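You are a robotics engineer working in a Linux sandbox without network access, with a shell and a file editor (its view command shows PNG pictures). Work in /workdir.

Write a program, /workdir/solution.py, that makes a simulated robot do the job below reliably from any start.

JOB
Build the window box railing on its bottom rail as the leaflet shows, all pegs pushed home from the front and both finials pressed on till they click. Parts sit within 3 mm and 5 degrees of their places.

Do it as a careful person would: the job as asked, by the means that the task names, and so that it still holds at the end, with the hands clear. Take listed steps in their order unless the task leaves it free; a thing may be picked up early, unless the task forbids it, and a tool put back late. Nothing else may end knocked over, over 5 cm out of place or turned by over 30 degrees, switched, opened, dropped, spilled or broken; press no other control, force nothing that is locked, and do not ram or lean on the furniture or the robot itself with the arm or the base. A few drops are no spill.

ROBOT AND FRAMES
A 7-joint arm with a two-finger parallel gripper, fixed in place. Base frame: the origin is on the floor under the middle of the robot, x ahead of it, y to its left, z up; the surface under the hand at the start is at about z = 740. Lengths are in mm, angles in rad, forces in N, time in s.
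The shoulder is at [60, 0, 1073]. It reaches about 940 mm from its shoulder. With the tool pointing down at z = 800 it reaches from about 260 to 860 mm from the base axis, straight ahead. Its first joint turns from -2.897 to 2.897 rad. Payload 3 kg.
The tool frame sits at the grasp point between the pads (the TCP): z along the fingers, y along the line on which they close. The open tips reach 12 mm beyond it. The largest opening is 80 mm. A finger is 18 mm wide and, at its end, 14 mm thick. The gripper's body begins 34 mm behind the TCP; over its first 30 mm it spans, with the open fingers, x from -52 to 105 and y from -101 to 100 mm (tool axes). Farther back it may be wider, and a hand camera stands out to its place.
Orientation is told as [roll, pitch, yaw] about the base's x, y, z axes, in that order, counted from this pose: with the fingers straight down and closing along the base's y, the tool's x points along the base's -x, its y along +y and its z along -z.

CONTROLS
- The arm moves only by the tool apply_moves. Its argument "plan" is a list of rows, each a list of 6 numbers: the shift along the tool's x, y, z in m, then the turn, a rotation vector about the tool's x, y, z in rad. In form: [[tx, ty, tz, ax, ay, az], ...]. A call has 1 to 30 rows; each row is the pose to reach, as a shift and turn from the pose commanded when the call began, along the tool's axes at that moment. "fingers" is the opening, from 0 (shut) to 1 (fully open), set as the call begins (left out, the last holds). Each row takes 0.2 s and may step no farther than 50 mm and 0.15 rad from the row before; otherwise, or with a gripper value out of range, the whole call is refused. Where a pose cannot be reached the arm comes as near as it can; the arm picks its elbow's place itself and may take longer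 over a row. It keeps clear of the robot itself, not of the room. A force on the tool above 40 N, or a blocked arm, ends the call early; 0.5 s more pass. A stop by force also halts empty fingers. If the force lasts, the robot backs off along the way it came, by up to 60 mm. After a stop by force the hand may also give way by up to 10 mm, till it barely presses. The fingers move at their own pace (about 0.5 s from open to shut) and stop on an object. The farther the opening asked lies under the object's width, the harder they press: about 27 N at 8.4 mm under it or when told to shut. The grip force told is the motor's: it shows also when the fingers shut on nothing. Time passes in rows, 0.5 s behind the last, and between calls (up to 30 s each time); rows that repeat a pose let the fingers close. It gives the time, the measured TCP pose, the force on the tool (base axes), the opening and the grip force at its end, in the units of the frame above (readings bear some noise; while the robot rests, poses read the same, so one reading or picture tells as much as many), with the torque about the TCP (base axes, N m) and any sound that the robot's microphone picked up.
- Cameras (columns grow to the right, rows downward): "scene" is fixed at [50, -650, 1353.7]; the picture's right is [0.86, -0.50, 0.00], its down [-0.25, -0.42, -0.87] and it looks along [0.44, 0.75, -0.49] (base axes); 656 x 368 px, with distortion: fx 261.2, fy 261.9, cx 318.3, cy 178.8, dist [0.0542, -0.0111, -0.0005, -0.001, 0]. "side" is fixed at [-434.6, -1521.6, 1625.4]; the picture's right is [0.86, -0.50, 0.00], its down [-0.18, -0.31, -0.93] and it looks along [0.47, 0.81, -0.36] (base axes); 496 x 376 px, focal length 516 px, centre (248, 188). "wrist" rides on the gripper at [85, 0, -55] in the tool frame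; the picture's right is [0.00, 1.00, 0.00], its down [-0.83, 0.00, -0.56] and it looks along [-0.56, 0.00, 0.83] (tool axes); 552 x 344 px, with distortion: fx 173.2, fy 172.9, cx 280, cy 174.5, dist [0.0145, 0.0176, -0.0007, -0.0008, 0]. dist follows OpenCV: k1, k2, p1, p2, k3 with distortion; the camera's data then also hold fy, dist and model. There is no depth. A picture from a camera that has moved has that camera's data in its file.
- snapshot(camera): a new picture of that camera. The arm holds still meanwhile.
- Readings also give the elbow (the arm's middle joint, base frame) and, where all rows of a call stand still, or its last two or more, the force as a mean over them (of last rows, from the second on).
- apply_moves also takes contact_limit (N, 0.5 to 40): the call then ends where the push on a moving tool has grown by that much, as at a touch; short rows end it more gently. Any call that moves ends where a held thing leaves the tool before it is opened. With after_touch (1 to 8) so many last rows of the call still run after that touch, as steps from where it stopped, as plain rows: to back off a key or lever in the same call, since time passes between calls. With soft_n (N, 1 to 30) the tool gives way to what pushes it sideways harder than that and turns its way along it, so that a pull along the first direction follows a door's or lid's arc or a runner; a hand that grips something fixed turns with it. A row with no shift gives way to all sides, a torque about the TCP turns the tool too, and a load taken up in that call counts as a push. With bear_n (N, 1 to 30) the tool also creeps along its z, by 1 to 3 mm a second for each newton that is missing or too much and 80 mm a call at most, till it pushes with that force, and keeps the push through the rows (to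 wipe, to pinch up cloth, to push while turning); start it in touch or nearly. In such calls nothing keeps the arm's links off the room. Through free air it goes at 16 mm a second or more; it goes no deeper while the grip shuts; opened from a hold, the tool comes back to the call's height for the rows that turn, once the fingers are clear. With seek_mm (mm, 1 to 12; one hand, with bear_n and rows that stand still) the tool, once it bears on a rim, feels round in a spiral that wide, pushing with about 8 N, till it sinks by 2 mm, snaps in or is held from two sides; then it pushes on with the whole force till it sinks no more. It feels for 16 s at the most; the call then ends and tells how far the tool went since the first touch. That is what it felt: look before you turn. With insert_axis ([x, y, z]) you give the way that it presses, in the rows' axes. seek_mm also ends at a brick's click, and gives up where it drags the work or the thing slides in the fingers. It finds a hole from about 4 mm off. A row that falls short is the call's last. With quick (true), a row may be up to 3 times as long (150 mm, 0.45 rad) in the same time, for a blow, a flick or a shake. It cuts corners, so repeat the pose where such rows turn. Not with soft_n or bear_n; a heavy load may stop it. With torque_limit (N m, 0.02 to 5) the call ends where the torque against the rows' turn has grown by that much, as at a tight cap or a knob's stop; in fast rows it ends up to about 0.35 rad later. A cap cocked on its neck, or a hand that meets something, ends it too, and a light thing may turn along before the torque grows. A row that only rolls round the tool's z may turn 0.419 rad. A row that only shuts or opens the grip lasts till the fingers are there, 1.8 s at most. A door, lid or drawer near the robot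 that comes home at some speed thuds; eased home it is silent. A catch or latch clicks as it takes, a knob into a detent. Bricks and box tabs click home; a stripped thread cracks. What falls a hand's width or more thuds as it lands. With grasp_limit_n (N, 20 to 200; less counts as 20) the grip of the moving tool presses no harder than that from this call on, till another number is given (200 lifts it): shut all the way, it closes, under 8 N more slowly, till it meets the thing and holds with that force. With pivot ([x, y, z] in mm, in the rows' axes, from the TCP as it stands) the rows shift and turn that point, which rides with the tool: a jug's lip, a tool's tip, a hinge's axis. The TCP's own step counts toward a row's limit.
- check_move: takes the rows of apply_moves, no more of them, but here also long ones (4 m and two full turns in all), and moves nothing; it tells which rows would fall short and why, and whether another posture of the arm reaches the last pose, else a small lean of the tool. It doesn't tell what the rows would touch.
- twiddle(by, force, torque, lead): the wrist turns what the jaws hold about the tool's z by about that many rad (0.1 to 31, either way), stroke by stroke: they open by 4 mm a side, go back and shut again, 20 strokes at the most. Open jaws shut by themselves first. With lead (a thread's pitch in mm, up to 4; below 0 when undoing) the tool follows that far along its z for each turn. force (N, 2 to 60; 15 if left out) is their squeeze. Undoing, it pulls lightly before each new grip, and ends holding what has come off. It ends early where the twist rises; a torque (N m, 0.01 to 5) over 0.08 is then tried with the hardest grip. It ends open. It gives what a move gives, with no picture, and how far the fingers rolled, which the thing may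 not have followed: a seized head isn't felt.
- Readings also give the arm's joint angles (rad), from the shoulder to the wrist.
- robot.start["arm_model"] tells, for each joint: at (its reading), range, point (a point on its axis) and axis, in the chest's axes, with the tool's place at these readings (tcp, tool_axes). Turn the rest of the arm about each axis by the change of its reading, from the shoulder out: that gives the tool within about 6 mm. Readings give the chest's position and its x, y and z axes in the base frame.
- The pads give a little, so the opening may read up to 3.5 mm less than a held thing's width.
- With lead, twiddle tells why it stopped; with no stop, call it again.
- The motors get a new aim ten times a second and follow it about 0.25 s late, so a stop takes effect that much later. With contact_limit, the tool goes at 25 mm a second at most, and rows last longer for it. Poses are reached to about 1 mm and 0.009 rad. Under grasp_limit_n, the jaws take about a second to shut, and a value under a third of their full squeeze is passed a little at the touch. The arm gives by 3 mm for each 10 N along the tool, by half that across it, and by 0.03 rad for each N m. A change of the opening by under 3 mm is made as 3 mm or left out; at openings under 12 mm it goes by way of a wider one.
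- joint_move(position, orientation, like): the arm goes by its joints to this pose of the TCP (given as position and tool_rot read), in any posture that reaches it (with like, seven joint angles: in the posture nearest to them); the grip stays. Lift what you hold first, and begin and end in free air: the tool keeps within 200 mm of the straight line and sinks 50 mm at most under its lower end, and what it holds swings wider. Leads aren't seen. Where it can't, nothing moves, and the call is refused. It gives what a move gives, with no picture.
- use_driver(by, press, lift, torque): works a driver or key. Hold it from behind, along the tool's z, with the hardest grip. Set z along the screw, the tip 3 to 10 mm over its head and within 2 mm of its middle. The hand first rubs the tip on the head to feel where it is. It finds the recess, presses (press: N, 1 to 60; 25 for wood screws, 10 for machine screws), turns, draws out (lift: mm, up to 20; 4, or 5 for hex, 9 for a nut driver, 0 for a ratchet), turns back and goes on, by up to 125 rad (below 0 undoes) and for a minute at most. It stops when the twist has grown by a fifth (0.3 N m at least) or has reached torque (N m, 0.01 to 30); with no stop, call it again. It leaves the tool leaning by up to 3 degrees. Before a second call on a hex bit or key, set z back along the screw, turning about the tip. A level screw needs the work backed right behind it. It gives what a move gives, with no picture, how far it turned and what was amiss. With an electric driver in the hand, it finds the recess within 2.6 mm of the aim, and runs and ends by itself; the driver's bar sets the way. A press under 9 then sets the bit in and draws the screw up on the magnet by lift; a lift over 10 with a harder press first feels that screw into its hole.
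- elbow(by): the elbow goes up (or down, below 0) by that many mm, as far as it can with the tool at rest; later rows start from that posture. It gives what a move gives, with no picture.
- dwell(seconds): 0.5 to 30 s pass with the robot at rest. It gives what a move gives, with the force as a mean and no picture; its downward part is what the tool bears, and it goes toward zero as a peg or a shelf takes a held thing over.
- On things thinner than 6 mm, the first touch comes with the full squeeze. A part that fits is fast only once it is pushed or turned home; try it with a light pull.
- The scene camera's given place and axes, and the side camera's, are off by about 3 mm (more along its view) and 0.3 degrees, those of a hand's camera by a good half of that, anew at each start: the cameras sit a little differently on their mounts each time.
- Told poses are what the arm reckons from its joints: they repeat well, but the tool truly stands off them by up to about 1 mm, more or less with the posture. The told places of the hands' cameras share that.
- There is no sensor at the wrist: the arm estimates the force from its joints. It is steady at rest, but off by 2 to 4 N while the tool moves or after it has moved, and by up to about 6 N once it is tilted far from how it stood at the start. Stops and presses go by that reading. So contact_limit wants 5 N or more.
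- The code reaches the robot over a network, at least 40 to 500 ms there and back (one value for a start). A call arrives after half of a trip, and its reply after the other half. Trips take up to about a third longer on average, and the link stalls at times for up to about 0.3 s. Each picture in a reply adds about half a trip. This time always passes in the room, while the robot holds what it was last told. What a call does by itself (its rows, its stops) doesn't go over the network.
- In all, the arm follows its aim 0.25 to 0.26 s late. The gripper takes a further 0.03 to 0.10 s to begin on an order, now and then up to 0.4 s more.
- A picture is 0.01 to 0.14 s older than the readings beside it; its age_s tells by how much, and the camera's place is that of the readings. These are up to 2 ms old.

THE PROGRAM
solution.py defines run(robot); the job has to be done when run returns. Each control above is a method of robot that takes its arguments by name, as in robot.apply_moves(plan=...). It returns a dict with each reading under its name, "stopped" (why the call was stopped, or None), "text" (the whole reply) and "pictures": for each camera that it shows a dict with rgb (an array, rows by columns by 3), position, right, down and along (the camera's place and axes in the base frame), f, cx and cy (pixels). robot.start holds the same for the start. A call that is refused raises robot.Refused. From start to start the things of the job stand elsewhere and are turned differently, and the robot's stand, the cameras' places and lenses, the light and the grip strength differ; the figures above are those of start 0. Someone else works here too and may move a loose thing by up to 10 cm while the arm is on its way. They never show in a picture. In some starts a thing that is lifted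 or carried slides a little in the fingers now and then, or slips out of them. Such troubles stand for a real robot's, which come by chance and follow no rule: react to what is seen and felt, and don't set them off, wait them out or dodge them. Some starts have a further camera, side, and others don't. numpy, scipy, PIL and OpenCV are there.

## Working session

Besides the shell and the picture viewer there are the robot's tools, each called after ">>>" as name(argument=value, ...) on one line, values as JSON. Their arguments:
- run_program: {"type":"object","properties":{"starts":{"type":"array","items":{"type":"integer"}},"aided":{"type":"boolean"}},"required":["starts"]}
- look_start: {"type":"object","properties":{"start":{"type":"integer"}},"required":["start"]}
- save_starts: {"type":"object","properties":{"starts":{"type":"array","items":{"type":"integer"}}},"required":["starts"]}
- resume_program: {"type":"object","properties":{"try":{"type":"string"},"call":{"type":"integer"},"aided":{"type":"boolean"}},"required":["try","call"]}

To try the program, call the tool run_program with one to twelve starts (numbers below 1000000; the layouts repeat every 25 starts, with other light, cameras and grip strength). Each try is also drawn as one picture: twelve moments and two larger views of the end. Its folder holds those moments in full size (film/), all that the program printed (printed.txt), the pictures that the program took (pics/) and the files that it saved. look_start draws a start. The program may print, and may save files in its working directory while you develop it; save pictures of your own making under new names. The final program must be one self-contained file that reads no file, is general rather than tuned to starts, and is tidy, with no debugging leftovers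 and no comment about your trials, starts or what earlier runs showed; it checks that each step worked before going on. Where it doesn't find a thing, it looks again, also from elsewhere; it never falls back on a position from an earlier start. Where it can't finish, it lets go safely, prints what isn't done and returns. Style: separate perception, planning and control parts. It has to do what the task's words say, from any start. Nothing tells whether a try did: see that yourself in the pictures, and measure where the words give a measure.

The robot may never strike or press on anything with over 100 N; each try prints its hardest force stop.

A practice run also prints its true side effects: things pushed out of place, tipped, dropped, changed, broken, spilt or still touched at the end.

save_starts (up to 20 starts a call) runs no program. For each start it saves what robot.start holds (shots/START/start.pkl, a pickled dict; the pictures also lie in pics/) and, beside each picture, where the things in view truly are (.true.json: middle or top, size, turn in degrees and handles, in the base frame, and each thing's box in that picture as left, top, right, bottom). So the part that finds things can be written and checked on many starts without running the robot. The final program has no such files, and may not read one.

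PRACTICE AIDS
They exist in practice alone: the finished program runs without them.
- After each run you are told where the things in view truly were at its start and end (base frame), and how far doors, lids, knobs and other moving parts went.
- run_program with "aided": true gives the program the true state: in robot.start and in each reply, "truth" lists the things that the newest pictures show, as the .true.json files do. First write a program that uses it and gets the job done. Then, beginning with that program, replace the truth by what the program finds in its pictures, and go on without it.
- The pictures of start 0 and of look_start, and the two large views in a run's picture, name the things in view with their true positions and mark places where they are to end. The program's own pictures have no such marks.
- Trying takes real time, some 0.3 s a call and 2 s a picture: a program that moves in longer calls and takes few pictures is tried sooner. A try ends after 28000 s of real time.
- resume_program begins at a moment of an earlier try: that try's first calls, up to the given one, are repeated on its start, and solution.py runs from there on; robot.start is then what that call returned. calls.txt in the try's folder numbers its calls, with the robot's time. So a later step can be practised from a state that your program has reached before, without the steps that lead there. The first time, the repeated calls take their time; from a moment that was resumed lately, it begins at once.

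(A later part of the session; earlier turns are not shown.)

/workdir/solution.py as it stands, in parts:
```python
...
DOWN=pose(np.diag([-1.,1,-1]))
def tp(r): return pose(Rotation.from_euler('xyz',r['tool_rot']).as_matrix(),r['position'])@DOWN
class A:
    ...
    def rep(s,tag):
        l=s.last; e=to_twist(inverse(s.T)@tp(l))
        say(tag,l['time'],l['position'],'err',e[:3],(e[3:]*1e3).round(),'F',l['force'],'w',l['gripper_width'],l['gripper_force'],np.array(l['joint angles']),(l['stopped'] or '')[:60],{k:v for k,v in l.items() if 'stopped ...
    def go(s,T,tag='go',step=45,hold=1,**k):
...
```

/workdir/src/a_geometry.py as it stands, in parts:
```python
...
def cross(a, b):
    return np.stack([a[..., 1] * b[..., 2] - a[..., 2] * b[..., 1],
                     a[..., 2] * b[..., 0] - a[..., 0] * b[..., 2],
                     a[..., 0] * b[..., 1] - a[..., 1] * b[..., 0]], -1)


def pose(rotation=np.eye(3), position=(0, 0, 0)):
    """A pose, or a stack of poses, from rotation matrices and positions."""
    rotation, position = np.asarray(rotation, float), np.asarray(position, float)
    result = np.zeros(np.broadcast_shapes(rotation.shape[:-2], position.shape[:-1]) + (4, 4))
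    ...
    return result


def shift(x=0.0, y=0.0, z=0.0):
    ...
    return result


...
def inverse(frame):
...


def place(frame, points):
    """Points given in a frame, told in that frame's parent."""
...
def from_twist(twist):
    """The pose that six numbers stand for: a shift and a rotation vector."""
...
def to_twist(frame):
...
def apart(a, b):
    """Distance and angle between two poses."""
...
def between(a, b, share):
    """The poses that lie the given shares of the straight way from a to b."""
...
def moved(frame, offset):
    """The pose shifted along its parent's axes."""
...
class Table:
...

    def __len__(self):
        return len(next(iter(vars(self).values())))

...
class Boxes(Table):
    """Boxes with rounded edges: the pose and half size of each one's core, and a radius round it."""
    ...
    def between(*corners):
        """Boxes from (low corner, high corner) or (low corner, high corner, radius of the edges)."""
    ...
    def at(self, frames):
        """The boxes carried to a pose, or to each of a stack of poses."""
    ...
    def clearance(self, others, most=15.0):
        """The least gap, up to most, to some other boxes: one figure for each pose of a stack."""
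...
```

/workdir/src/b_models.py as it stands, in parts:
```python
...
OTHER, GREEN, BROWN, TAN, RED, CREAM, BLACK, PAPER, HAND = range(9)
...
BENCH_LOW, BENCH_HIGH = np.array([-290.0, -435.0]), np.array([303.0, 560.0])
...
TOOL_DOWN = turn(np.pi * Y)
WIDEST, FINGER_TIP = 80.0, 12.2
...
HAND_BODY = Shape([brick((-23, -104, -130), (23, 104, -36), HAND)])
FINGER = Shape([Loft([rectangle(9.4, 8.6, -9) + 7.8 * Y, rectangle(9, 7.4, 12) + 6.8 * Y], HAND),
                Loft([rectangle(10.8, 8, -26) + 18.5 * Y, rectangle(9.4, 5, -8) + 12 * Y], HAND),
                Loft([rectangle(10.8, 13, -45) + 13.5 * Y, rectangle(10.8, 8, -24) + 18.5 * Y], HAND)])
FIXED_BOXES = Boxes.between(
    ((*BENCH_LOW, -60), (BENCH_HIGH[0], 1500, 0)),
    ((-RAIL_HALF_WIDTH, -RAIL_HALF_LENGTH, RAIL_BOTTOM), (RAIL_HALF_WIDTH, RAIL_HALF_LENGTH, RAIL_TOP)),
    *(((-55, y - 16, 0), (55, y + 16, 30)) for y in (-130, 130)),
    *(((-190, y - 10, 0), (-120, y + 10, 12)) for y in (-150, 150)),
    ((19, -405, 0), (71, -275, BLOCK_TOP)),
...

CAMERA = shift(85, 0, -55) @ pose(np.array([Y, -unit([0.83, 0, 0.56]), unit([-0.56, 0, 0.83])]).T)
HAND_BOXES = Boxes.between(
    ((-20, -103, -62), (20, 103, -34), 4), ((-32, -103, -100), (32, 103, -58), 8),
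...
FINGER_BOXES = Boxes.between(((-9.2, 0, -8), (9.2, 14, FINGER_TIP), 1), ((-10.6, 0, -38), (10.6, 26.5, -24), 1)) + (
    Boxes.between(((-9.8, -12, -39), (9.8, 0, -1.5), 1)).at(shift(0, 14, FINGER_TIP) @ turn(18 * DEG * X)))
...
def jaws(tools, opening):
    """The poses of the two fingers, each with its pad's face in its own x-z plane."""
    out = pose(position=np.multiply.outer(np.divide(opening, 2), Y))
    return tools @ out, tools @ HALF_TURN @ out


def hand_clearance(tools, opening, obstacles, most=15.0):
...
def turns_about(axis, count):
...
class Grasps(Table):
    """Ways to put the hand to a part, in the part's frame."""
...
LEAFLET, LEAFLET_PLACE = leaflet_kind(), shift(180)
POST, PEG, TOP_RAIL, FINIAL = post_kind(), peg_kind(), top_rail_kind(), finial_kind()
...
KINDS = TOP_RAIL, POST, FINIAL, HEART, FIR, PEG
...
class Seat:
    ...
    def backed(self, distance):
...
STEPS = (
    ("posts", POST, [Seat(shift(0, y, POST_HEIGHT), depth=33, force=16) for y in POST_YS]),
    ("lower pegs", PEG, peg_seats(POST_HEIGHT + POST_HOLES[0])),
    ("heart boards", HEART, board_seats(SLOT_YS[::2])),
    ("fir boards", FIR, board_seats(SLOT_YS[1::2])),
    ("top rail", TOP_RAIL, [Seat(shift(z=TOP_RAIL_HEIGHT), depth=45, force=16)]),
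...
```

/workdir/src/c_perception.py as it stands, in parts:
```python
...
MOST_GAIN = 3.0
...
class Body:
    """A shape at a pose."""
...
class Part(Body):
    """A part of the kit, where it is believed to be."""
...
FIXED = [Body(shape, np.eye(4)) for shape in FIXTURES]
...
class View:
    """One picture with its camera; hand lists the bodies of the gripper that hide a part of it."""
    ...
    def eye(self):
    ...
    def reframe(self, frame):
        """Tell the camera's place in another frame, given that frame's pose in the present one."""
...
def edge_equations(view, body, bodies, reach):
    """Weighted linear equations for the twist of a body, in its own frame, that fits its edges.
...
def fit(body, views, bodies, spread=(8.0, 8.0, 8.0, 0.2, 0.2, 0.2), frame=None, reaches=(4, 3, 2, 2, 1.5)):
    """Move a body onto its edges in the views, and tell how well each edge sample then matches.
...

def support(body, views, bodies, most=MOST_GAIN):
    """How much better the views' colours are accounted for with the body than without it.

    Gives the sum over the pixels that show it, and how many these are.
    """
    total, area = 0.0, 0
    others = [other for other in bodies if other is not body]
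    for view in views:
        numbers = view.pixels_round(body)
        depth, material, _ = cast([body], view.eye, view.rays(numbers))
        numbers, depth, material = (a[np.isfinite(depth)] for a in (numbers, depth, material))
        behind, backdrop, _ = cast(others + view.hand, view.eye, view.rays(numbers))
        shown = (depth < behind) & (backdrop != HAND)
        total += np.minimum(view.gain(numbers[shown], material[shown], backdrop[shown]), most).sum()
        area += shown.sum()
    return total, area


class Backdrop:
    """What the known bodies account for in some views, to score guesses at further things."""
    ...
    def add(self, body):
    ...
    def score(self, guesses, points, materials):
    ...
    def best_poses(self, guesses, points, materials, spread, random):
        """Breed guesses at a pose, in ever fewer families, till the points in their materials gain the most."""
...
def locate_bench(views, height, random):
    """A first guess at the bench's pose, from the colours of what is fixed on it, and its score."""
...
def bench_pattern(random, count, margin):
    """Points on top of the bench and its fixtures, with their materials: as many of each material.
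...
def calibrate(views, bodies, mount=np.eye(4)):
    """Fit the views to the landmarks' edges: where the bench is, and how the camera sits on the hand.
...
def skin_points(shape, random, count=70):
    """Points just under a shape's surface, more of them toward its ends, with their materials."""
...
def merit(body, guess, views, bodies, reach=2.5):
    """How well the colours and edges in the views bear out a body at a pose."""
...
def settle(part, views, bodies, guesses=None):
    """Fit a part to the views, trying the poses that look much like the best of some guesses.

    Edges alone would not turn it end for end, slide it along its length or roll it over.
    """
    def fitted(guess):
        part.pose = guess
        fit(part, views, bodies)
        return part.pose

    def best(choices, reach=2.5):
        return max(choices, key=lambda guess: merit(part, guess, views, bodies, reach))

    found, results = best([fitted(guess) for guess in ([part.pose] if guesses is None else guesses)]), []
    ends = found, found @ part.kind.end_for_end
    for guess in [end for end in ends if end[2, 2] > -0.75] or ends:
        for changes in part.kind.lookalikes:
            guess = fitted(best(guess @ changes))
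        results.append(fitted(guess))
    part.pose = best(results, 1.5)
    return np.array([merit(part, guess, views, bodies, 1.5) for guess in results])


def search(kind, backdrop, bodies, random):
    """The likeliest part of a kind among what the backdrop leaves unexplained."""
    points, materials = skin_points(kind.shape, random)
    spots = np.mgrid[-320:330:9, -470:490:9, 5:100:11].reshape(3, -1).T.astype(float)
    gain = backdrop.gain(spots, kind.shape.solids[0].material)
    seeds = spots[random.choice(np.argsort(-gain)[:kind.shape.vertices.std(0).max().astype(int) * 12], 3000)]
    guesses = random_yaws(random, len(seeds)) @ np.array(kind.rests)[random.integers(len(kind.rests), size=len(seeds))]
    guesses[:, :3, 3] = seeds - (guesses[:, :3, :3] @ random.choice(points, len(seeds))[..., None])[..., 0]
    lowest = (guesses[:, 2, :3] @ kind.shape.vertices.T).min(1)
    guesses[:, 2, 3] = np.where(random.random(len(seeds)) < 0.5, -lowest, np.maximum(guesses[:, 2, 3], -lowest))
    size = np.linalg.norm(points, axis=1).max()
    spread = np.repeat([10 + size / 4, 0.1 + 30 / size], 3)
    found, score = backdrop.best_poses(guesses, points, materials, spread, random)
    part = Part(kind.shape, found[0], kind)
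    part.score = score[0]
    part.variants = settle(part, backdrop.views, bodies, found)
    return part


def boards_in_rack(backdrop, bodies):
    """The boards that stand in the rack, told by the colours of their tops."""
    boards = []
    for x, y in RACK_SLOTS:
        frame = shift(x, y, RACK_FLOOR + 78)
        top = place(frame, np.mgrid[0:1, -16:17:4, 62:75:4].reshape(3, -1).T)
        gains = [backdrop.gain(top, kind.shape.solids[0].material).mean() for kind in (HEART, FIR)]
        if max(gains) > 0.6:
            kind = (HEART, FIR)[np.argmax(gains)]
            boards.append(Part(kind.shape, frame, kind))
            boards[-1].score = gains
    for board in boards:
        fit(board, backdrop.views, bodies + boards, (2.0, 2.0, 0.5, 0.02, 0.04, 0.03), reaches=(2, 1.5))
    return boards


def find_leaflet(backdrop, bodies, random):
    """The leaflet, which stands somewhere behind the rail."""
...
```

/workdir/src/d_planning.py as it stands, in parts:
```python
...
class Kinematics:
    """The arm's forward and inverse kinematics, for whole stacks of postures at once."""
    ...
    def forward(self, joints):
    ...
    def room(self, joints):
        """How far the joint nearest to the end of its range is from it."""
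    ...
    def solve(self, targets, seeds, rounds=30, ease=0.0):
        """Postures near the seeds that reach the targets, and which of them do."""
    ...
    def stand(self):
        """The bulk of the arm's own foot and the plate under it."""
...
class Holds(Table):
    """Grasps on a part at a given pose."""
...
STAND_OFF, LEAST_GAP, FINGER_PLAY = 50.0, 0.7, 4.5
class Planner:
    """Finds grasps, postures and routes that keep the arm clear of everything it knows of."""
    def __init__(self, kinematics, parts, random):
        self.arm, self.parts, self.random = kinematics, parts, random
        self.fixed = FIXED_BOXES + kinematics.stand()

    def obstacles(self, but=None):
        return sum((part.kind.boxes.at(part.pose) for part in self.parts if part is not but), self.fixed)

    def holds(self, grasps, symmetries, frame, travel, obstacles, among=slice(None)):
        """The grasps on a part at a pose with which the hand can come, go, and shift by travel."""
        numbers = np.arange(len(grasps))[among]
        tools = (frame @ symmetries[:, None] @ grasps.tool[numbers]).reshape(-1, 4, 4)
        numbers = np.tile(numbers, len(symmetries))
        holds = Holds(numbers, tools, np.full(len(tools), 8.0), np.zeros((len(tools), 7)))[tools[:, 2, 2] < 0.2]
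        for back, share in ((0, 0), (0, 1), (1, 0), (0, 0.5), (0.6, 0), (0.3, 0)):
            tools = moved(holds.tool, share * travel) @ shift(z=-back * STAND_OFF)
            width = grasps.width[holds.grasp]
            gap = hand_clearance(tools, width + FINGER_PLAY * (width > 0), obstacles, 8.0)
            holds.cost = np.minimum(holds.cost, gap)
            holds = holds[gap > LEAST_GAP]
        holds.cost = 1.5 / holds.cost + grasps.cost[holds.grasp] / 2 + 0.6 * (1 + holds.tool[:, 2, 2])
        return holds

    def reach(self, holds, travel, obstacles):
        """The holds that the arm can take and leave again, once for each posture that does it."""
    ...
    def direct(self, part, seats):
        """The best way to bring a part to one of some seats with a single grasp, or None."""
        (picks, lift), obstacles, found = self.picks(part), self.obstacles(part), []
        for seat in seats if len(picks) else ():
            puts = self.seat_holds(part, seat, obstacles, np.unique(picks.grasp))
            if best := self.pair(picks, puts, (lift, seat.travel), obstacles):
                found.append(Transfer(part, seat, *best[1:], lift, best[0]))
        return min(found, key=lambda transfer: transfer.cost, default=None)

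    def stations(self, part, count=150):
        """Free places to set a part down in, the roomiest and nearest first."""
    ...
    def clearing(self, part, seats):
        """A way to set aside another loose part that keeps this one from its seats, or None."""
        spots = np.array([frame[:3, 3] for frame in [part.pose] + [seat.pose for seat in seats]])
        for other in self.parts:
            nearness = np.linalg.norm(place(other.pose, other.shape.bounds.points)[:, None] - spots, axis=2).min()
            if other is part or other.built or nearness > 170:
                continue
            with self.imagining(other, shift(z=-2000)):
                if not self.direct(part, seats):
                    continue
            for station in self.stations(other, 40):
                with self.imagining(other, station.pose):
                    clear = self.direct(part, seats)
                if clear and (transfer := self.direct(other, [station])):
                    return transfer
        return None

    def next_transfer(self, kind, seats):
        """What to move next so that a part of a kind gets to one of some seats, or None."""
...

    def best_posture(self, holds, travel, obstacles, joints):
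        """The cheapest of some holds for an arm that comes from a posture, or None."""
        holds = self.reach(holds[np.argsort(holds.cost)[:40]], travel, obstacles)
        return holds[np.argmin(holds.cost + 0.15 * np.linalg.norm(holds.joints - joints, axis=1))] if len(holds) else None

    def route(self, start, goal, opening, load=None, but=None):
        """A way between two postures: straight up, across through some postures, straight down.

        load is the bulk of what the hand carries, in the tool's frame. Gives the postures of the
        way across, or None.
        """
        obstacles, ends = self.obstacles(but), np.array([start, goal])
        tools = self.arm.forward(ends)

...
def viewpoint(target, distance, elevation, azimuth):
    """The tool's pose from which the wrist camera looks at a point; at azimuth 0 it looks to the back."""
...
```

View /workdir/v/a.png

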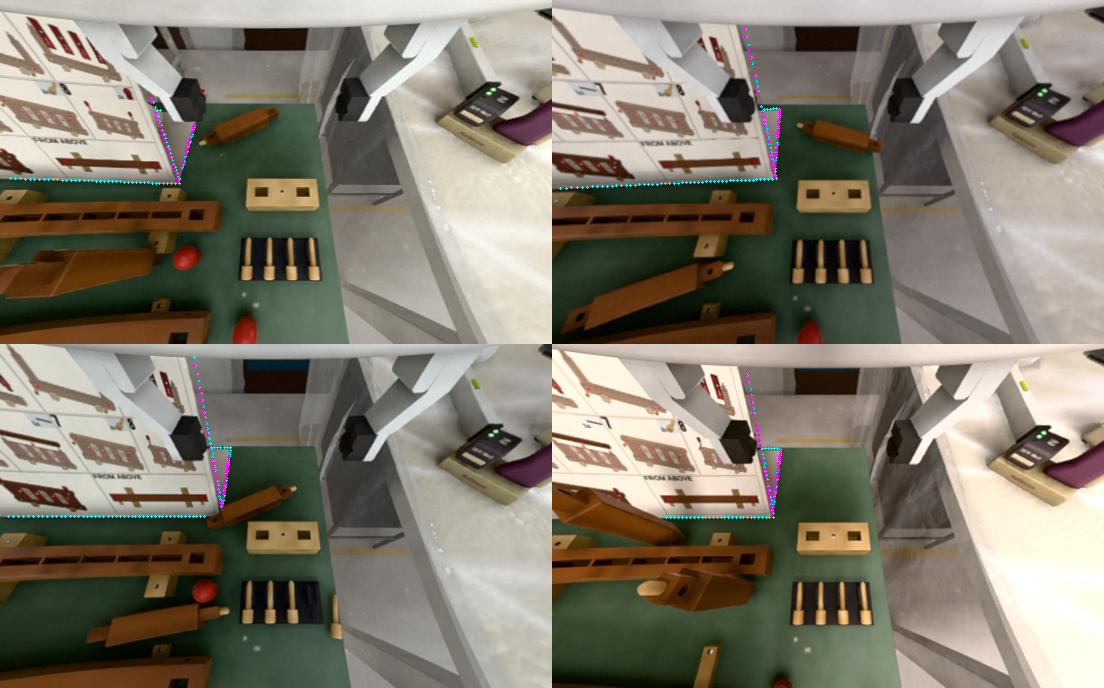

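```bash
cd /workdir; python - <<'E'
c=open('src/c_perception.py').read()
c=c.replace("def support(body, views, bodies, most=MOST_GAIN):","def support(body, views, bodies, most=MOST_GAIN, against=None):")
c=c.replace('''    Gives the sum over the pixels that show it, and how many these are.
''','''    Gives the sum over the pixels that show it, and how many these are. With against, a material,
    the body is weighed against that instead of against what lies behind it.
''')
c=c.replace("        total += np.minimum(view.gain(numbers[shown], material[shown], backdrop[shown]), most).sum()","        rival = backdrop[shown] if against is None else against\n        total += np.minimum(view.gain(numbers[shown], material[shown], rival), most).sum()")
c=c.replace('''    found, score = backdrop.best_poses(guesses, points, materials, spread, random)
    part = Part(kind.shape, found[0], kind)
    part.score = score[0]
    part.variants = settle(part, backdrop.views, bodies, found)
''','''    found, _ = backdrop.best_poses(guesses, points, materials, spread, random)
    part = Part(kind.shape, found[0], kind)
    settle(part, backdrop.views, bodies, found)
''').replace("            boards[-1].score = gains\n","").replace('''    return np.array([merit(part, guess, views, bodies, 1.5) for guess in results])
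''','')
c+='''def likeness(body, views, bodies):
    """How well the views bear out a body: by colour and by edges (about 1 each at best), and its area."""
    gain, area = support(body, views, bodies, most=1.0, against=OTHER)
    match = np.concatenate([edge_equations(view, body, bodies, 2.5)[2] for view in views])
    return gain / max(area, 1), match.mean() if len(match) else 0.0, area


class Scene:
    """What is believed about the loose things on the bench."""

    def __init__(self, random):
        self.parts, self.random = [], random

    @property
    def bodies(self):
        return FIXED + self.parts

    def missing(self, kind):
        return kind.count - sum(part.kind is kind for part in self.parts)

    def gone(self, views):
        """The parts that the views show not to be where they are believed."""
        verdicts = ((part, *likeness(part, views, self.bodies)) for part in self.parts)
        return [part for part, colour, edges, area in verdicts
                if area > 250 and (colour < 0 or (colour < 0.5 and edges < 0.3))]

    def update(self, views):
        """Forget what is no longer where it was, fit the rest anew and search for what is missing."""
        for part in self.parts:
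            if part.kind is not LEAFLET:
                fit(part, views, self.bodies, (0.5, 0.5, 0.5, 0.01, 0.01, 0.01), reaches=(3, 2, 1.5))
        self.parts[:] = [part for part in self.parts if part.kind is not LEAFLET and not self.doubts(part, views)]
        backdrop, found = Backdrop(views, self.bodies), []

        def adopt(part):
            self.parts.append(part)
            backdrop.add(part)

        adopt(find_leaflet(backdrop, self.bodies, self.random))
        for board in boards_in_rack(backdrop, self.bodies):
            if self.missing(board.kind) and all(apart(board.pose, part.pose)[0] > 20 for part in self.parts):
                adopt(board)
        for kind in KINDS:
            for _ in range(self.missing(kind) + 1):
                if self.missing(kind) and self.believable(part := search(kind, backdrop, self.bodies, self.random), views):
                    adopt(part)
                    found.append(part)
        for part in found if len(found) > 1 else ():
            if part.kind is not PEG:
                settle(part, views, self.bodies)

    def doubts(self, part, views):
        colour, edges, area = likeness(part, views, self.bodies)
        return area > 250 and (colour < 0.3 or edges < 0.45)

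    def believable(self, part, views):
        colour, edges, area = likeness(part, views, self.bodies)
        gain = support(part, views, self.bodies)[0]
        return colour > 0.5 and edges > (0.6 if part.kind is PEG else 0.4) and gain > max(300, area)

    def confirm(self, part, view, doubt=1.5):
        """Fit a part to one view from close by; False where the view does not bear it out."""
        before = part.pose
        fit(part, [view], self.bodies, np.repeat([doubt, doubt / 50], 3), reaches=(5, 4, 3, 2, 1.5))
        if part.kind is POST and not part.built:
            fitted = part.pose
            rivals = [fitted @ flip @ roll for flip in (np.eye(4), POST.end_for_end) for roll in turns_about(Z, 4)[:2]]
            part.pose = max(rivals, key=lambda guess: merit(part, guess, [view], self.bodies, 1.5))
        colour, edges, _ = likeness(part, [view], self.bodies)
        if colour > 0.4 and edges > 0.45:
            return True
        part.pose = before
        return False

    def in_hand(self, part, tool, view):
        """Fit a held part, which can slide and turn only in the plane of the pads."""
        def attempt(start, spread, reaches):
            part.pose = start
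            fit(part, [view], self.bodies, (spread, 0.1, spread, 0.003, spread / 50, 0.003), tool, reaches)
            return part.pose

        believed = part.pose
        near = attempt(believed, 0.6, (3, 2, 1.5))
        if likeness(part, [view], self.bodies)[1] > 0.7:
            return
        backdrop = Backdrop([view], [body for body in self.bodies if body is not part])
        grip, plane = inverse(tool) @ believed, np.array([12, 0, 12, 0, 0.4, 0])
        points, materials = skin_points(part.shape, self.random, 200)
        guesses = tool @ from_twist(self.random.normal(size=(400, 6)) * plane / 2)
        found, _ = backdrop.best_poses(guesses, place(grip, points), materials, plane, self.random)
        rivals = [attempt(start, 6.0, (10, 7, 5, 3, 2, 1.5)) for start in [believed, *(found @ grip)]]
        part.pose = max([near] + rivals, key=lambda guess: merit(part, guess, [view], self.bodies, 1.5) + 60 * (guess is near))


'''
open('src/c_perception.py','w').write(c)

p=open('src/d_planning.py').read()
p=p.replace("def holds(self, grasps, symmetries, frame, travel, obstacles, among=slice(None)):","def holds(self, grasps, symmetries, frame, travel, obstacles, among=slice(None), least=LEAST_GAP):").replace("holds = holds[gap > LEAST_GAP]","holds = holds[gap > least]").replace("holds.cost = 1.5 / holds.cost + ","holds.cost = 2.5 * np.exp(-holds.cost / 2) + ")
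i=p.index("    def best_posture"); j=p.index("    def route(")
p=p[:i]+'''    def best_hold(self, holds, travel, obstacles, joints):
        """The cheapest of some holds for an arm that comes from a posture, or None."""
        for batch in np.split(np.argsort(holds.cost), [30, 100])[:3]:
            if len(found := self.reach(holds[batch[:200]], travel, obstacles)):
                return found[np.argmin(found.cost + 0.15 * np.linalg.norm(found.joints - joints, axis=1))]
        return None

    def put(self, part, grip, width, seat, joints):
        """How to bring a part to a seat with the grip that the hand has on it, or None."""
        grasp, obstacles = Grasps(inverse(grip)[None], np.array([width]), np.zeros(1)), self.obstacles(part)
        holds = self.holds(grasp, part.kind.symmetries, seat.backed(seat.short), seat.travel, obstacles, least=-1.0)
        return self.best_hold(holds, seat.travel, obstacles, joints)

    def press(self, part, seat, travel, joints):
        """How to press a part home with the shut fingertips, or None."""
        obstacles, symmetries = self.obstacles(part), part.kind.symmetries[::-(-len(part.kind.symmetries) // 18)]
        return self.best_hold(self.holds(part.kind.presses, symmetries, seat.pose, travel, obstacles), travel, obstacles, joints)

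    def vantage(self, target, distance, elevation, azimuth, joints):
        """A posture from which the wrist camera looks at a point about as asked, or None."""
        changes = np.array(list(itertools.product((0, 40, 80), (0, -10, 10, -20), (0, -15, 15, -35, 35))))
        tools = np.array([viewpoint(target, *(change + (distance, elevation, azimuth))) for change in changes])
        holds = Holds(np.zeros(len(tools), int), tools, abs(changes) @ (0.012, 0.04, 0.03), np.zeros((len(tools), 7)))
        obstacles = self.obstacles()
        return self.best_hold(holds[hand_clearance(tools, WIDEST, obstacles, 25.0) > 20], np.zeros(3), obstacles, joints)

    def opening(self, tool, width, part):
        """How wide to open round a part: wide enough to be sure of it, as far as there is room."""
        openings = width + np.arange(14, FINGER_PLAY - 0.1, -0.5)
        frames, obstacles = between(tool, tool @ shift(z=-30), np.linspace(0, 1, 4)), self.obstacles(part)
        gaps = np.array([min(FINGER_BOXES.at(jaw).clearance(obstacles[1:]).min() for jaw in jaws(frames, opening))
                         for opening in openings])
        return openings[np.argmax(np.minimum(gaps, (openings - width) / 3))]

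    def posture(self, tool, near):
        return self.arm.solve(tool[None], near, 10)[0][0]

'''+p[j:]
p=p.replace('''        self.fixed = FIXED_BOXES + kinematics.stand()
''','''        self.fixed = FIXED_BOXES + kinematics.stand()
        if not parts:
            self.fixed += UNSEEN_BOXES
''')
p=p.replace("if other is part or other.built or nearness > 170:","if other is part or other.built or other.kind is LEAFLET or nearness > 170:")
open('src/d_planning.py','w').write(p)
s=open('src/b_models.py').read()
s=s.replace("\nCAMERA = shift","UNSEEN_BOXES = Boxes.between(((*BENCH_LOW, 0), (*BENCH_HIGH, 205)), ((200, -300, 0), (320, 320, 275)))\n\nCAMERA = shift")
open('src/b_models.py','w').write(s)
E
cat > src/e_control.py <<'E'
# ======================================================================================
# CONTROL
# ======================================================================================

BENCH_HEIGHT = 740.0
SURVEY = (((-60, 310, 0), 400, 75, 0), ((-80, 100, 0), 400, 65, 70), ((-60, -260, 0), 380, 68, 75),
          ((170, -320, 0), 390, 70, 55), ((130, -320, 0), 380, 65, 0), ((-130, -300, 0), 350, 85, 0),
          ((110, -330, 0), 390, 72, -65), ((-90, -200, 0), 390, 65, -70), ((-60, 0, 0), 360, 78, 0))
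HOPS = ((0, 0), (0, 0), (2, 0), (-2, 0), (0, 2), (0, -2), (3, 3), (-3, -3), (3, -3), (-3, 3))


class Setback(Exception):
    """Something did not go as planned; the robot can look again and try anew."""


class Arm:
    """The robot's controls and readings, told in the bench's frame."""

    def __init__(self, robot):
        self.robot, self.reading = robot, robot.start
        self.frame, self.mount = np.eye(4), np.eye(4)
        self.sounds = ""

    @property
    def tool(self):
        rotation = Rotation.from_euler("xyz", self.reading["tool_rot"]).as_matrix()
        return inverse(self.frame) @ pose(rotation, self.reading["position"]) @ TOOL_DOWN

    @property
    def joints(self):
        return np.array(self.reading["joint angles"])

    @property
    def opening(self):
        return self.reading["gripper_width"]

    def command(self, control, **arguments):
        """Run a control; True if it ran to its end."""
        try:
            self.reading = control(**arguments)
        except self.robot.Refused as refusal:
            raise Setback(f"a move was refused: {refusal}") from None
        return not self.reading["stopped"]

    def slide(self, target, step=30.0, **limits):
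        """Go straight to a pose; True unless something stops the tool on the way."""
        while True:
            twist = to_twist(inverse(self.tool) @ target)
            count = 1 + int(max(np.linalg.norm(twist[:3]) / step, np.linalg.norm(twist[3:]) / 0.12))
            rows = np.outer(np.arange(1, count + 1) / count, twist * np.repeat([1e-3, 1], 3))
            arrived = self.command(self.robot.apply_moves, plan=rows[:30].tolist(), **limits)
            if count <= 30 or not arrived:
                return arrived

    def go(self, target, step=30.0):
        """Go straight through free air."""
        if not self.slide(target, step) or apart(self.tool, target)[0] > 12:
            raise Setback(f"the arm was stopped: {self.reading['stopped']}")

    def line_up(self, target):
        """Go to a pose and take up what the arm falls short of it."""
        for _ in range(4):
            distance, angle = apart(self.tool, target)
            if distance < 0.3 and angle < 0.0025:
                break
            self.go(target, 15.0)

    def feel_to(self, target, way, force, beyond=0.0):
        """Go toward a pose till it is reached or the way is barred; gives how far short the tool stops."""
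        short = np.inf
        for _ in range(5):
            arrived = self.slide(moved(target, beyond * way), 5.0, contact_limit=force)
            before, short = short, (target - self.tool)[:3, 3] @ way
            if arrived or short < 0.3 or before - short < 1.0:
                break
        return short

    def swing(self, tool, joints):
        """Go by the joints to a posture."""
        tool = self.frame @ tool
        orientation = Rotation.from_matrix((tool @ TOOL_DOWN)[:3, :3]).as_euler("xyz")
        if not self.command(self.robot.joint_move, position=tool[:3, 3].tolist(),
                            orientation=orientation.tolist(), like=joints.tolist()):
            raise Setback(f"the arm was stopped: {self.reading['stopped']}")

    def set_fingers(self, opening):
        self.command(self.robot.apply_moves, plan=[[0.0] * 6], fingers=float(np.clip(opening / WIDEST, 0, 1)))

    def view_of(self, picture):
        hand = [Body(HAND_BODY, self.tool)] + [Body(FINGER, jaw) for jaw in jaws(self.tool, self.opening)]
        view = View(picture, hand)
        view.pose = inverse(self.frame) @ view.pose @ self.mount
        return view

    def look(self):
        return self.view_of(self.robot.snapshot(camera="wrist")["pictures"]["wrist"])


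class Builder:
    """Carries out the leaflet's steps, checking each one."""

    def __init__(self, robot):
        self.arm = Arm(robot)
        self.random = np.random.default_rng(1)
        self.scene = Scene(self.random)
        self.planner = None
        self.held, self.grip, self.width = None, None, 0.0
        self.filled = {}

    # ---- getting about

    def move_frame(self, bench, views=()):
        """Adopt a better pose of the bench, given in the present frame."""
        self.arm.frame = self.arm.frame @ bench
        for view in views:
            view.reframe(bench)
        self.replan()

    def replan(self):
        self.planner = Planner(Kinematics(self.arm.robot.start, self.arm.frame), self.scene.parts, self.random)

    def travel(self, tool, joints):
        """Take the hand, with what it holds, clear of everything to a pose in a posture near the one given."""
        arm, kinematics = self.arm, self.planner.arm
        load = self.held and self.held.kind.boxes.at(self.grip)
        postures = self.planner.route(arm.joints, self.planner.posture(tool, joints), arm.opening, load, self.held)
        if postures is None:
            raise Setback("there is no free way for the arm")
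        frames = kinematics.forward(postures)
        if apart(arm.tool, frames[0])[0] > 5:
            arm.go(frames[0])
        for frame, posture in zip(frames[1:], postures[1:]):
            arm.swing(frame, posture)
        if apart(arm.tool, tool)[0] > 5:
            arm.go(tool, 22.0)

    # ---- looking

    def views_from(self, viewpoints):
        views = []
        self.arm.set_fingers(WIDEST)
        for viewpoint_ in viewpoints:
            if vantage := self.planner.vantage(*viewpoint_, self.arm.joints):
                self.travel(vantage.tool, vantage.joints)
                views.append(self.arm.look())
        return views

    def find_bench(self):
        """Find the bench, calibrate the wrist camera on it and find the things on it."""
        pictures = self.arm.robot.start["pictures"]
        views = [self.arm.view_of(pictures["wrist"]), View(pictures["scene"])]
        self.move_frame(locate_bench(views, BENCH_HEIGHT, self.random)[0])
        views = self.views_from(SURVEY)
        found, _ = Backdrop(views, []).best_poses(np.eye(4)[None], *bench_pattern(self.random, 600, 12),
                                                  np.array([60, 60, 0, 0, 0, 0.12]), self.random)
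        self.move_frame(found[0], views)
        bench, self.arm.mount, match = calibrate(views, FIXED)
        self.move_frame(bench)
        print("bench", match, to_twist(self.arm.frame), to_twist(self.arm.mount))
        self.scene.update(views)
        self.replan()

    def survey(self):
        self.scene.update(self.views_from(SURVEY))
        self.filled = {seat: part for seat, part in self.filled.items() if part in self.scene.parts}

    # ---- handling

    def pick(self, transfer):
        arm, part = self.arm, transfer.part
        grasp = inverse(part.pose) @ transfer.pick.tool
        width, planned = part.kind.grasps.width[transfer.pick.grasp], part.pose
        arm.set_fingers(self.planner.opening(transfer.pick.tool, width, part))
        self.travel(transfer.pick.tool @ shift(z=-STAND_OFF), transfer.pick.joints)
        view = arm.look()
        if not self.scene.confirm(part, view):
            self.scene.parts.remove(part)
            raise Setback(f"the {part.kind.name} is not where it was")
        print("confirm", to_twist(inverse(planned) @ part.pose), likeness(part, [view], self.scene.bodies))
        if gone := self.scene.gone([view]):
            raise Setback(f"the {gone[0].kind.name} is not where it was")
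        distance, angle = apart(planned, part.pose)
        if distance > 4 or angle > 0.1:
            return False
        tool = part.pose @ grasp
        arm.go(tool @ shift(z=-22), 20.0)
        arm.line_up(tool @ shift(z=-22))
        if arm.feel_to(tool, tool[:3, 2], 7.0) > 2.5:
            arm.go(tool @ shift(z=-STAND_OFF))
            raise Setback(f"the fingers met something at the {part.kind.name}")
        arm.set_fingers(0)
        if not -4 < arm.opening - width < 2:
            arm.set_fingers(width + 8)
            arm.go(tool @ shift(z=-STAND_OFF))
            raise Setback(f"the fingers missed the {part.kind.name}")
        error = to_twist(inverse(arm.tool) @ tool) * [1, 0, 1, 0, 1, 0]
        self.held, self.grip, self.width = part, from_twist(error) @ inverse(grasp), width
        arm.go(moved(arm.tool, transfer.lift), 10.0)
        return True

    def check_grip(self):
        """See how the held part sits in the fingers now; gives how far it has shifted."""
        arm, part = self.arm, self.held
        if arm.opening < self.width - 5:
            raise Setback(f"the {part.kind.name} has slipped out")
        part.pose, before = arm.tool @ self.grip, self.grip
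        view = arm.look()
        self.scene.in_hand(part, arm.tool, view)
        self.grip = inverse(arm.tool) @ part.pose
        print("grip", to_twist(self.grip @ inverse(before)), likeness(part, [view], self.scene.bodies))
        return np.linalg.norm(place(self.grip, part.shape.vertices) - place(before, part.shape.vertices), axis=1).max()

    def bring(self, seat, joints):
        """Carry the held part to the mouth of a seat; gives the pose that the part is to be let go at."""
        self.check_grip()
        for _ in range(4):
            put = self.planner.put(self.held, self.grip, self.width, seat, joints)
            if put is None:
                break
            goal, joints = put.tool @ self.grip, put.joints
            self.travel(moved(put.tool, seat.travel), put.joints)
            if self.check_grip() < 4:
                return goal
        raise Setback(f"the {self.held.kind.name} cannot be put in with this grip")

    def put(self, seat, joints):
        arm, part = self.arm, self.held
        goal = self.bring(seat, joints)
        across = np.array([Y, cross(seat.way, Y)])
        for hop in HOPS:
            tool = moved(goal, np.array(hop) @ across) @ inverse(self.grip)
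            arm.line_up(moved(tool, seat.travel))
            short = arm.feel_to(tool, seat.way, seat.force, 0.0 if seat.short else 2.0)
            print("put", hop, round(short, 1))
            if short < max(4.0, 0.4 * (seat.depth - seat.short)):
                break
            arm.go(moved(tool, seat.travel), 10.0)
            self.check_grip()
        else:
            raise Setback(f"the {part.kind.name} does not go in")
        part.pose = arm.tool @ self.grip
        arm.set_fingers(self.planner.opening(arm.tool, self.width, part))
        self.held = None
        arm.go(arm.tool @ shift(z=-STAND_OFF), 12.0)
        view = arm.look()
        if not self.scene.confirm(part, view):
            self.scene.parts.remove(part)
            raise Setback(f"the {part.kind.name} did not stay where it was put")
        print("placed", to_twist(inverse(goal) @ part.pose), likeness(part, [view], self.scene.bodies))

    def press(self, part, seat):
        arm = self.arm
        travel = -seat.way * (8 + max(0.0, (seat.pose - part.pose)[:3, 3] @ seat.way))
        hold = self.planner.press(part, seat, travel, arm.joints)
        if hold is None:
            raise Setback(f"the {part.kind.name} cannot be pressed")
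        arm.set_fingers(0)
        self.travel(moved(hold.tool, travel), hold.joints)
        arm.line_up(moved(hold.tool, travel))
        for force in (20, 35):
            arm.slide(moved(hold.tool, 14 * seat.way), 3.0, contact_limit=force)
            print("press", force, ((hold.tool - arm.tool)[:3, 3] @ seat.way).round(1))
        part.pose = moved(part.pose, ((seat.pose - part.pose)[:3, 3] @ seat.way) * seat.way)
        arm.go(moved(hold.tool, -8 * seat.way), 10.0)
        arm.go(arm.tool @ shift(z=-STAND_OFF), 20.0)
        view = arm.look()
        print("pressed", self.scene.confirm(part, view), (part.pose - seat.pose)[:3, 3], likeness(part, [view], self.scene.bodies))

    def recover(self):
        if self.held and self.arm.opening < self.width - 5:
            self.scene.parts.remove(self.held)
            self.held = None
        if self.held:
            for station in self.planner.stations(self.held):
                if self.planner.put(self.held, self.grip, self.width, station, self.arm.joints):
                    self.put(station, self.arm.joints)
                    break
        self.survey()

    # ---- the job

    def fill(self, kind, seat):
        for _ in range(8):
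            try:
                transfer = self.planner.next_transfer(kind, [seat])
                if transfer is None:
                    raise Setback(f"no {kind.name} can be brought in")
                print("transfer", transfer.part.kind.name, transfer.part.pose[:3, 3], transfer.seat.pose[:3, 3], round(transfer.cost, 1))
                if self.pick(transfer):
                    self.put(transfer.seat, transfer.put.joints)
                    if transfer.seat is seat:
                        if seat.fast:
                            self.press(transfer.part, seat)
                        transfer.part.built, self.filled[seat] = True, transfer.part
                        return True
            except Setback as setback:
                print(setback)
                self.recover()
        return False

    def build(self):
        self.find_bench()
        for name, kind, seats in STEPS:
            for seat in seats:
                if not self.fill(kind, seat):
                    print("not done:", name)
                    return
        self.survey()


def run(robot):
    Builder(robot).build()
E
cat > dev/probe.py <<'E'


# ---- dev probe
import builtins,pickle,time,traceback,os
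np.set_printoptions(precision=3,suppress=True,linewidth=250)
_LOG=open('log.txt','w'); _T0=time.time(); _N=[0,0]
def print(*a): builtins.print(*[round(float(x),2) if isinstance(x,(float,np.floating)) else tuple(round(float(y),2) for y in x) if isinstance(x,tuple) else x for x in a],file=_LOG,flush=True)
class _Proxy:
    def __init__(s,r): s._r=r; s.start=r.start; s.Refused=r.Refused
    def __getattr__(s,n):
        def f(**k):
            _N[0]+=1
            try: r=getattr(s._r,n)(**k)
            except s._r.Refused as e: print('  #',_N[0],n,'REFUSED',str(e)[:300]); raise
            if n=='snapshot':
                b=s.b; c=k['camera']; p=dict(r['pictures'][c]); cv2.imwrite(f's{_N[0]:04d}.jpg',p.pop('rgb')[:,:,::-1],[1,96,cv2.IMWRITE_JPEG_SAMPLING_FACTOR,cv2.IMWRITE_JPEG_SAMPLING_FACTOR_444])
                pickle.dump(dict(pic=p,cam=c,reading={a:v for a,v in b.arm.reading.items() if a!='pictures'},frame=b.arm.frame,mount=b.arm.mount,truth=r.get('truth'),parts=[(q.kind.name,q.pose,q.built,q is b.held) for q in b.scene.parts]),open(f's{_N[0]:04d}.pkl','wb'))
                print('  #',_N[0],'snap')
            else:
                ex={a:v for a,v in r.items() if a not in('stopped','text','time','position','tool_rot','force','ft_torque','gripper_width','gripper_force','joint angles','elbow','chest position','chest axes','pictures','truth') and 'stopped' not in a and 'mean' not in a}
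                print('  #',_N[0],n[:5],r['time'],{a:(len(v) if a=='plan' else round(v,2)) for a,v in k.items() if a not in('position','orientation','like')},place(inverse(s.b.arm.frame),r['position']).round(1),'F',(np.array(r['force'])@s.b.arm.frame[:3,:3]).round(),'w',r['gripper_width'],('dq',np.abs(np.array(r['joint angles'])-k['like']).max().round(2)) [1] if 'like' in k else '',(r['stopped'] or '')[:110],ex or '')
            return r
        return f
_upd=Scene.update
def _update(self,views):
    _upd(self,views); _N[1]+=1
    print('UPDATE',[(p.kind.name[:4],p.pose[:3,3].round().astype(int).tolist()) for p in self.parts if not p.built],'missing',[k.name for k in KINDS if self.missing(k)])
    if _N[1]==1: pickle.dump((_P.b.arm.frame,[(p.kind.name,p.pose) for p in self.parts]),open('lay.pkl','wb'))
Scene.update=_update
def run(robot):
    global _P
    _P=_Proxy(robot); b=_P.b=Builder(_P)
    try: MAIN(b)
    except Exception: print(traceback.format_exc()); builtins.print(traceback.format_exc()[-300:])
    print('END',round(time.time()-_T0),'cpu',round(time.process_time()))
E
cat > dev/build.py <<'E'
import sys,glob
s=''.join(open(f).read() for f in sorted(glob.glob('/workdir/src/*.py')))
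mode=sys.argv[1] if len(sys.argv)>1 else 'dev'
if mode!='final':
    s="import os\nos.environ['OMP_NUM_THREADS']=os.environ['OPENBLAS_NUM_THREADS']='1'\n"+s+open('/workdir/dev/probe.py').read()
    s+={'dev':'def MAIN(b): b.build()\n','survey':'def MAIN(b): b.find_bench()\n'}.get(mode) or open(mode).read()
open('/workdir/solution.py','w').write(s.rstrip('\n')+'\n')
E
python dev/build.py dev; python -c "import solution"; rm -f log.txt; sed -i 's/^    def __len__(self):$/    def __bool__(self):\n        return True\n\n    def __len__(self):/' src/a_geometry.py; python dev/build.py dev
```

```text
(no output)
```

>>> run_program(starts=[1,6], aided=true)

```text
start 1: the program ran to its end; ended at 1260 s after 681 calls; force stops 0; side effects: none; picture: runs/007_start1/film.png
truly, at the start (base frame, mm): heart board middle [-14.0, 672.0, 824.0], turned -45.0 degrees; fir board middle [-64.0, 721.0, 824.0], turned -45.0 degrees; heart board middle [-22.0, 764.0, 824.0], turned -45.0 degrees; fir board middle [28.0, 714.0, 824.0], turned -45.0 degrees; heart board middle [113.0, 799.0, 824.0], turned -45.0 degrees; fir board middle [70.0, 757.0, 824.0], turned -45.0 degrees; heart board middle [21.0, 806.0, 824.0], turned -45.0 degrees; railing post middle [290.0, 418.0, 792.0], turned -135.0 degrees; peg middle [458.0, 323.0, 760.0], turned -45.0 degrees; peg middle [484.0, 298.0, 760.0], turned -45.0 degrees; railing post middle [653.0, 465.0, 757.0], turned 53.0 degrees; peg middle [509.0, 272.0, 760.0], turned -45.0 degrees; peg middle [535.0, 247.0, 760.0], turned -45.0 degrees; top rail middle [194.0, 456.0, 767.0], turned -45.0 degrees; finial middle [309.0, 242.0, 764.0], turned -74.0 degrees; finial middle [421.0, 178.0, 764.0], turned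 -77.0 degrees
truly, at the end (base frame, mm): heart board middle [-14.0, 672.0, 824.0], turned -45.0 degrees; fir board middle [-64.0, 721.0, 824.0], turned -45.0 degrees; heart board middle [-22.0, 764.0, 824.0], turned -45.0 degrees; fir board middle [28.0, 714.0, 824.0], turned -45.0 degrees; heart board middle [113.0, 799.0, 824.0], turned -45.0 degrees; fir board middle [70.0, 757.0, 824.0], turned -45.0 degrees; heart board middle [21.0, 806.0, 824.0], turned -45.0 degrees; railing post middle [162.0, 707.0, 869.0], turned 135.0 degrees; peg middle [458.0, 323.0, 760.0], turned -45.0 degrees; peg middle [484.0, 298.0, 760.0], turned -45.0 degrees; railing post middle [647.0, 457.0, 757.0], turned -157.0 degrees; peg middle [509.0, 272.0, 760.0], turned -45.0 degrees; peg middle [535.0, 247.0, 760.0], turned -45.0 degrees; top rail middle [194.0, 456.0, 767.0], turned -45.0 degrees; finial middle [309.0, 242.0, 764.0], turned -74.0 degrees; finial middle [421.0, 178.0, 764.0], turned -77.0 degrees

start 6: the program ran to its end; ended at 594 s after 315 calls; force stops 0; side effects: none; picture: runs/007_start6/film.png
truly, at the start (base frame, mm): heart board middle [415.0, 485.0, 824.0], turned -90.0 degrees; fir board middle [415.0, 555.0, 824.0], turned -90.0 degrees; heart board middle [475.0, 555.0, 824.0], turned -90.0 degrees; fir board middle [475.0, 485.0, 824.0], turned -90.0 degrees; heart board middle [595.0, 485.0, 824.0], turned -90.0 degrees; fir board middle [535.0, 485.0, 824.0], turned -90.0 degrees; heart board middle [535.0, 555.0, 824.0], turned -90.0 degrees; railing post middle [491.0, 141.0, 757.0], turned 172.0 degrees; peg middle [502.0, -96.0, 760.0], turned -90.0 degrees; peg middle [502.0, -132.0, 760.0], turned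 -90.0 degrees; railing post middle [332.0, -175.0, 757.0], turned -138.0 degrees; peg middle [502.0, -168.0, 760.0], turned -90.0 degrees; peg middle [502.0, -204.0, 760.0], turned -90.0 degrees; top rail middle [410.0, 185.0, 767.0], turned -90.0 degrees; finial middle [337.0, -60.0, 764.0], turned -55.0 degrees; finial middle [420.0, -92.0, 764.0], turned -95.0 degrees
truly, at the end (base frame, mm): heart board middle [415.0, 485.0, 824.0], turned -90.0 degrees; fir board middle [415.0, 555.0, 824.0], turned -90.0 degrees; heart board middle [475.0, 555.0, 824.0], turned -90.0 degrees; fir board middle [475.0, 485.0, 824.0], turned -90.0 degrees; heart board middle [595.0, 485.0, 824.0], turned -90.0 degrees; fir board middle [535.0, 485.0, 824.0], turned -90.0 degrees; heart board middle [535.0, 555.0, 824.0], turned -90.0 degrees; railing post middle [565.0, 385.0, 869.0], turned 90.0 degrees; peg middle [502.0, -96.0, 760.0], turned -90.0 degrees; peg middle [502.0, -132.0, 760.0], turned -90.0 degrees; railing post middle [332.0, -175.0, 757.0], turned -138.0 degrees; peg middle [502.0, -168.0, 760.0], turned -90.0 degrees; peg middle [502.0, -204.0, 760.0], turned -90.0 degrees; top rail middle [410.0, 185.0, 767.0], turned -90.0 degrees; finial middle [337.0, -60.0, 764.0], turned -55.0 degrees; finial middle [420.0, -92.0, 764.0], turned -95.0 degrees
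```

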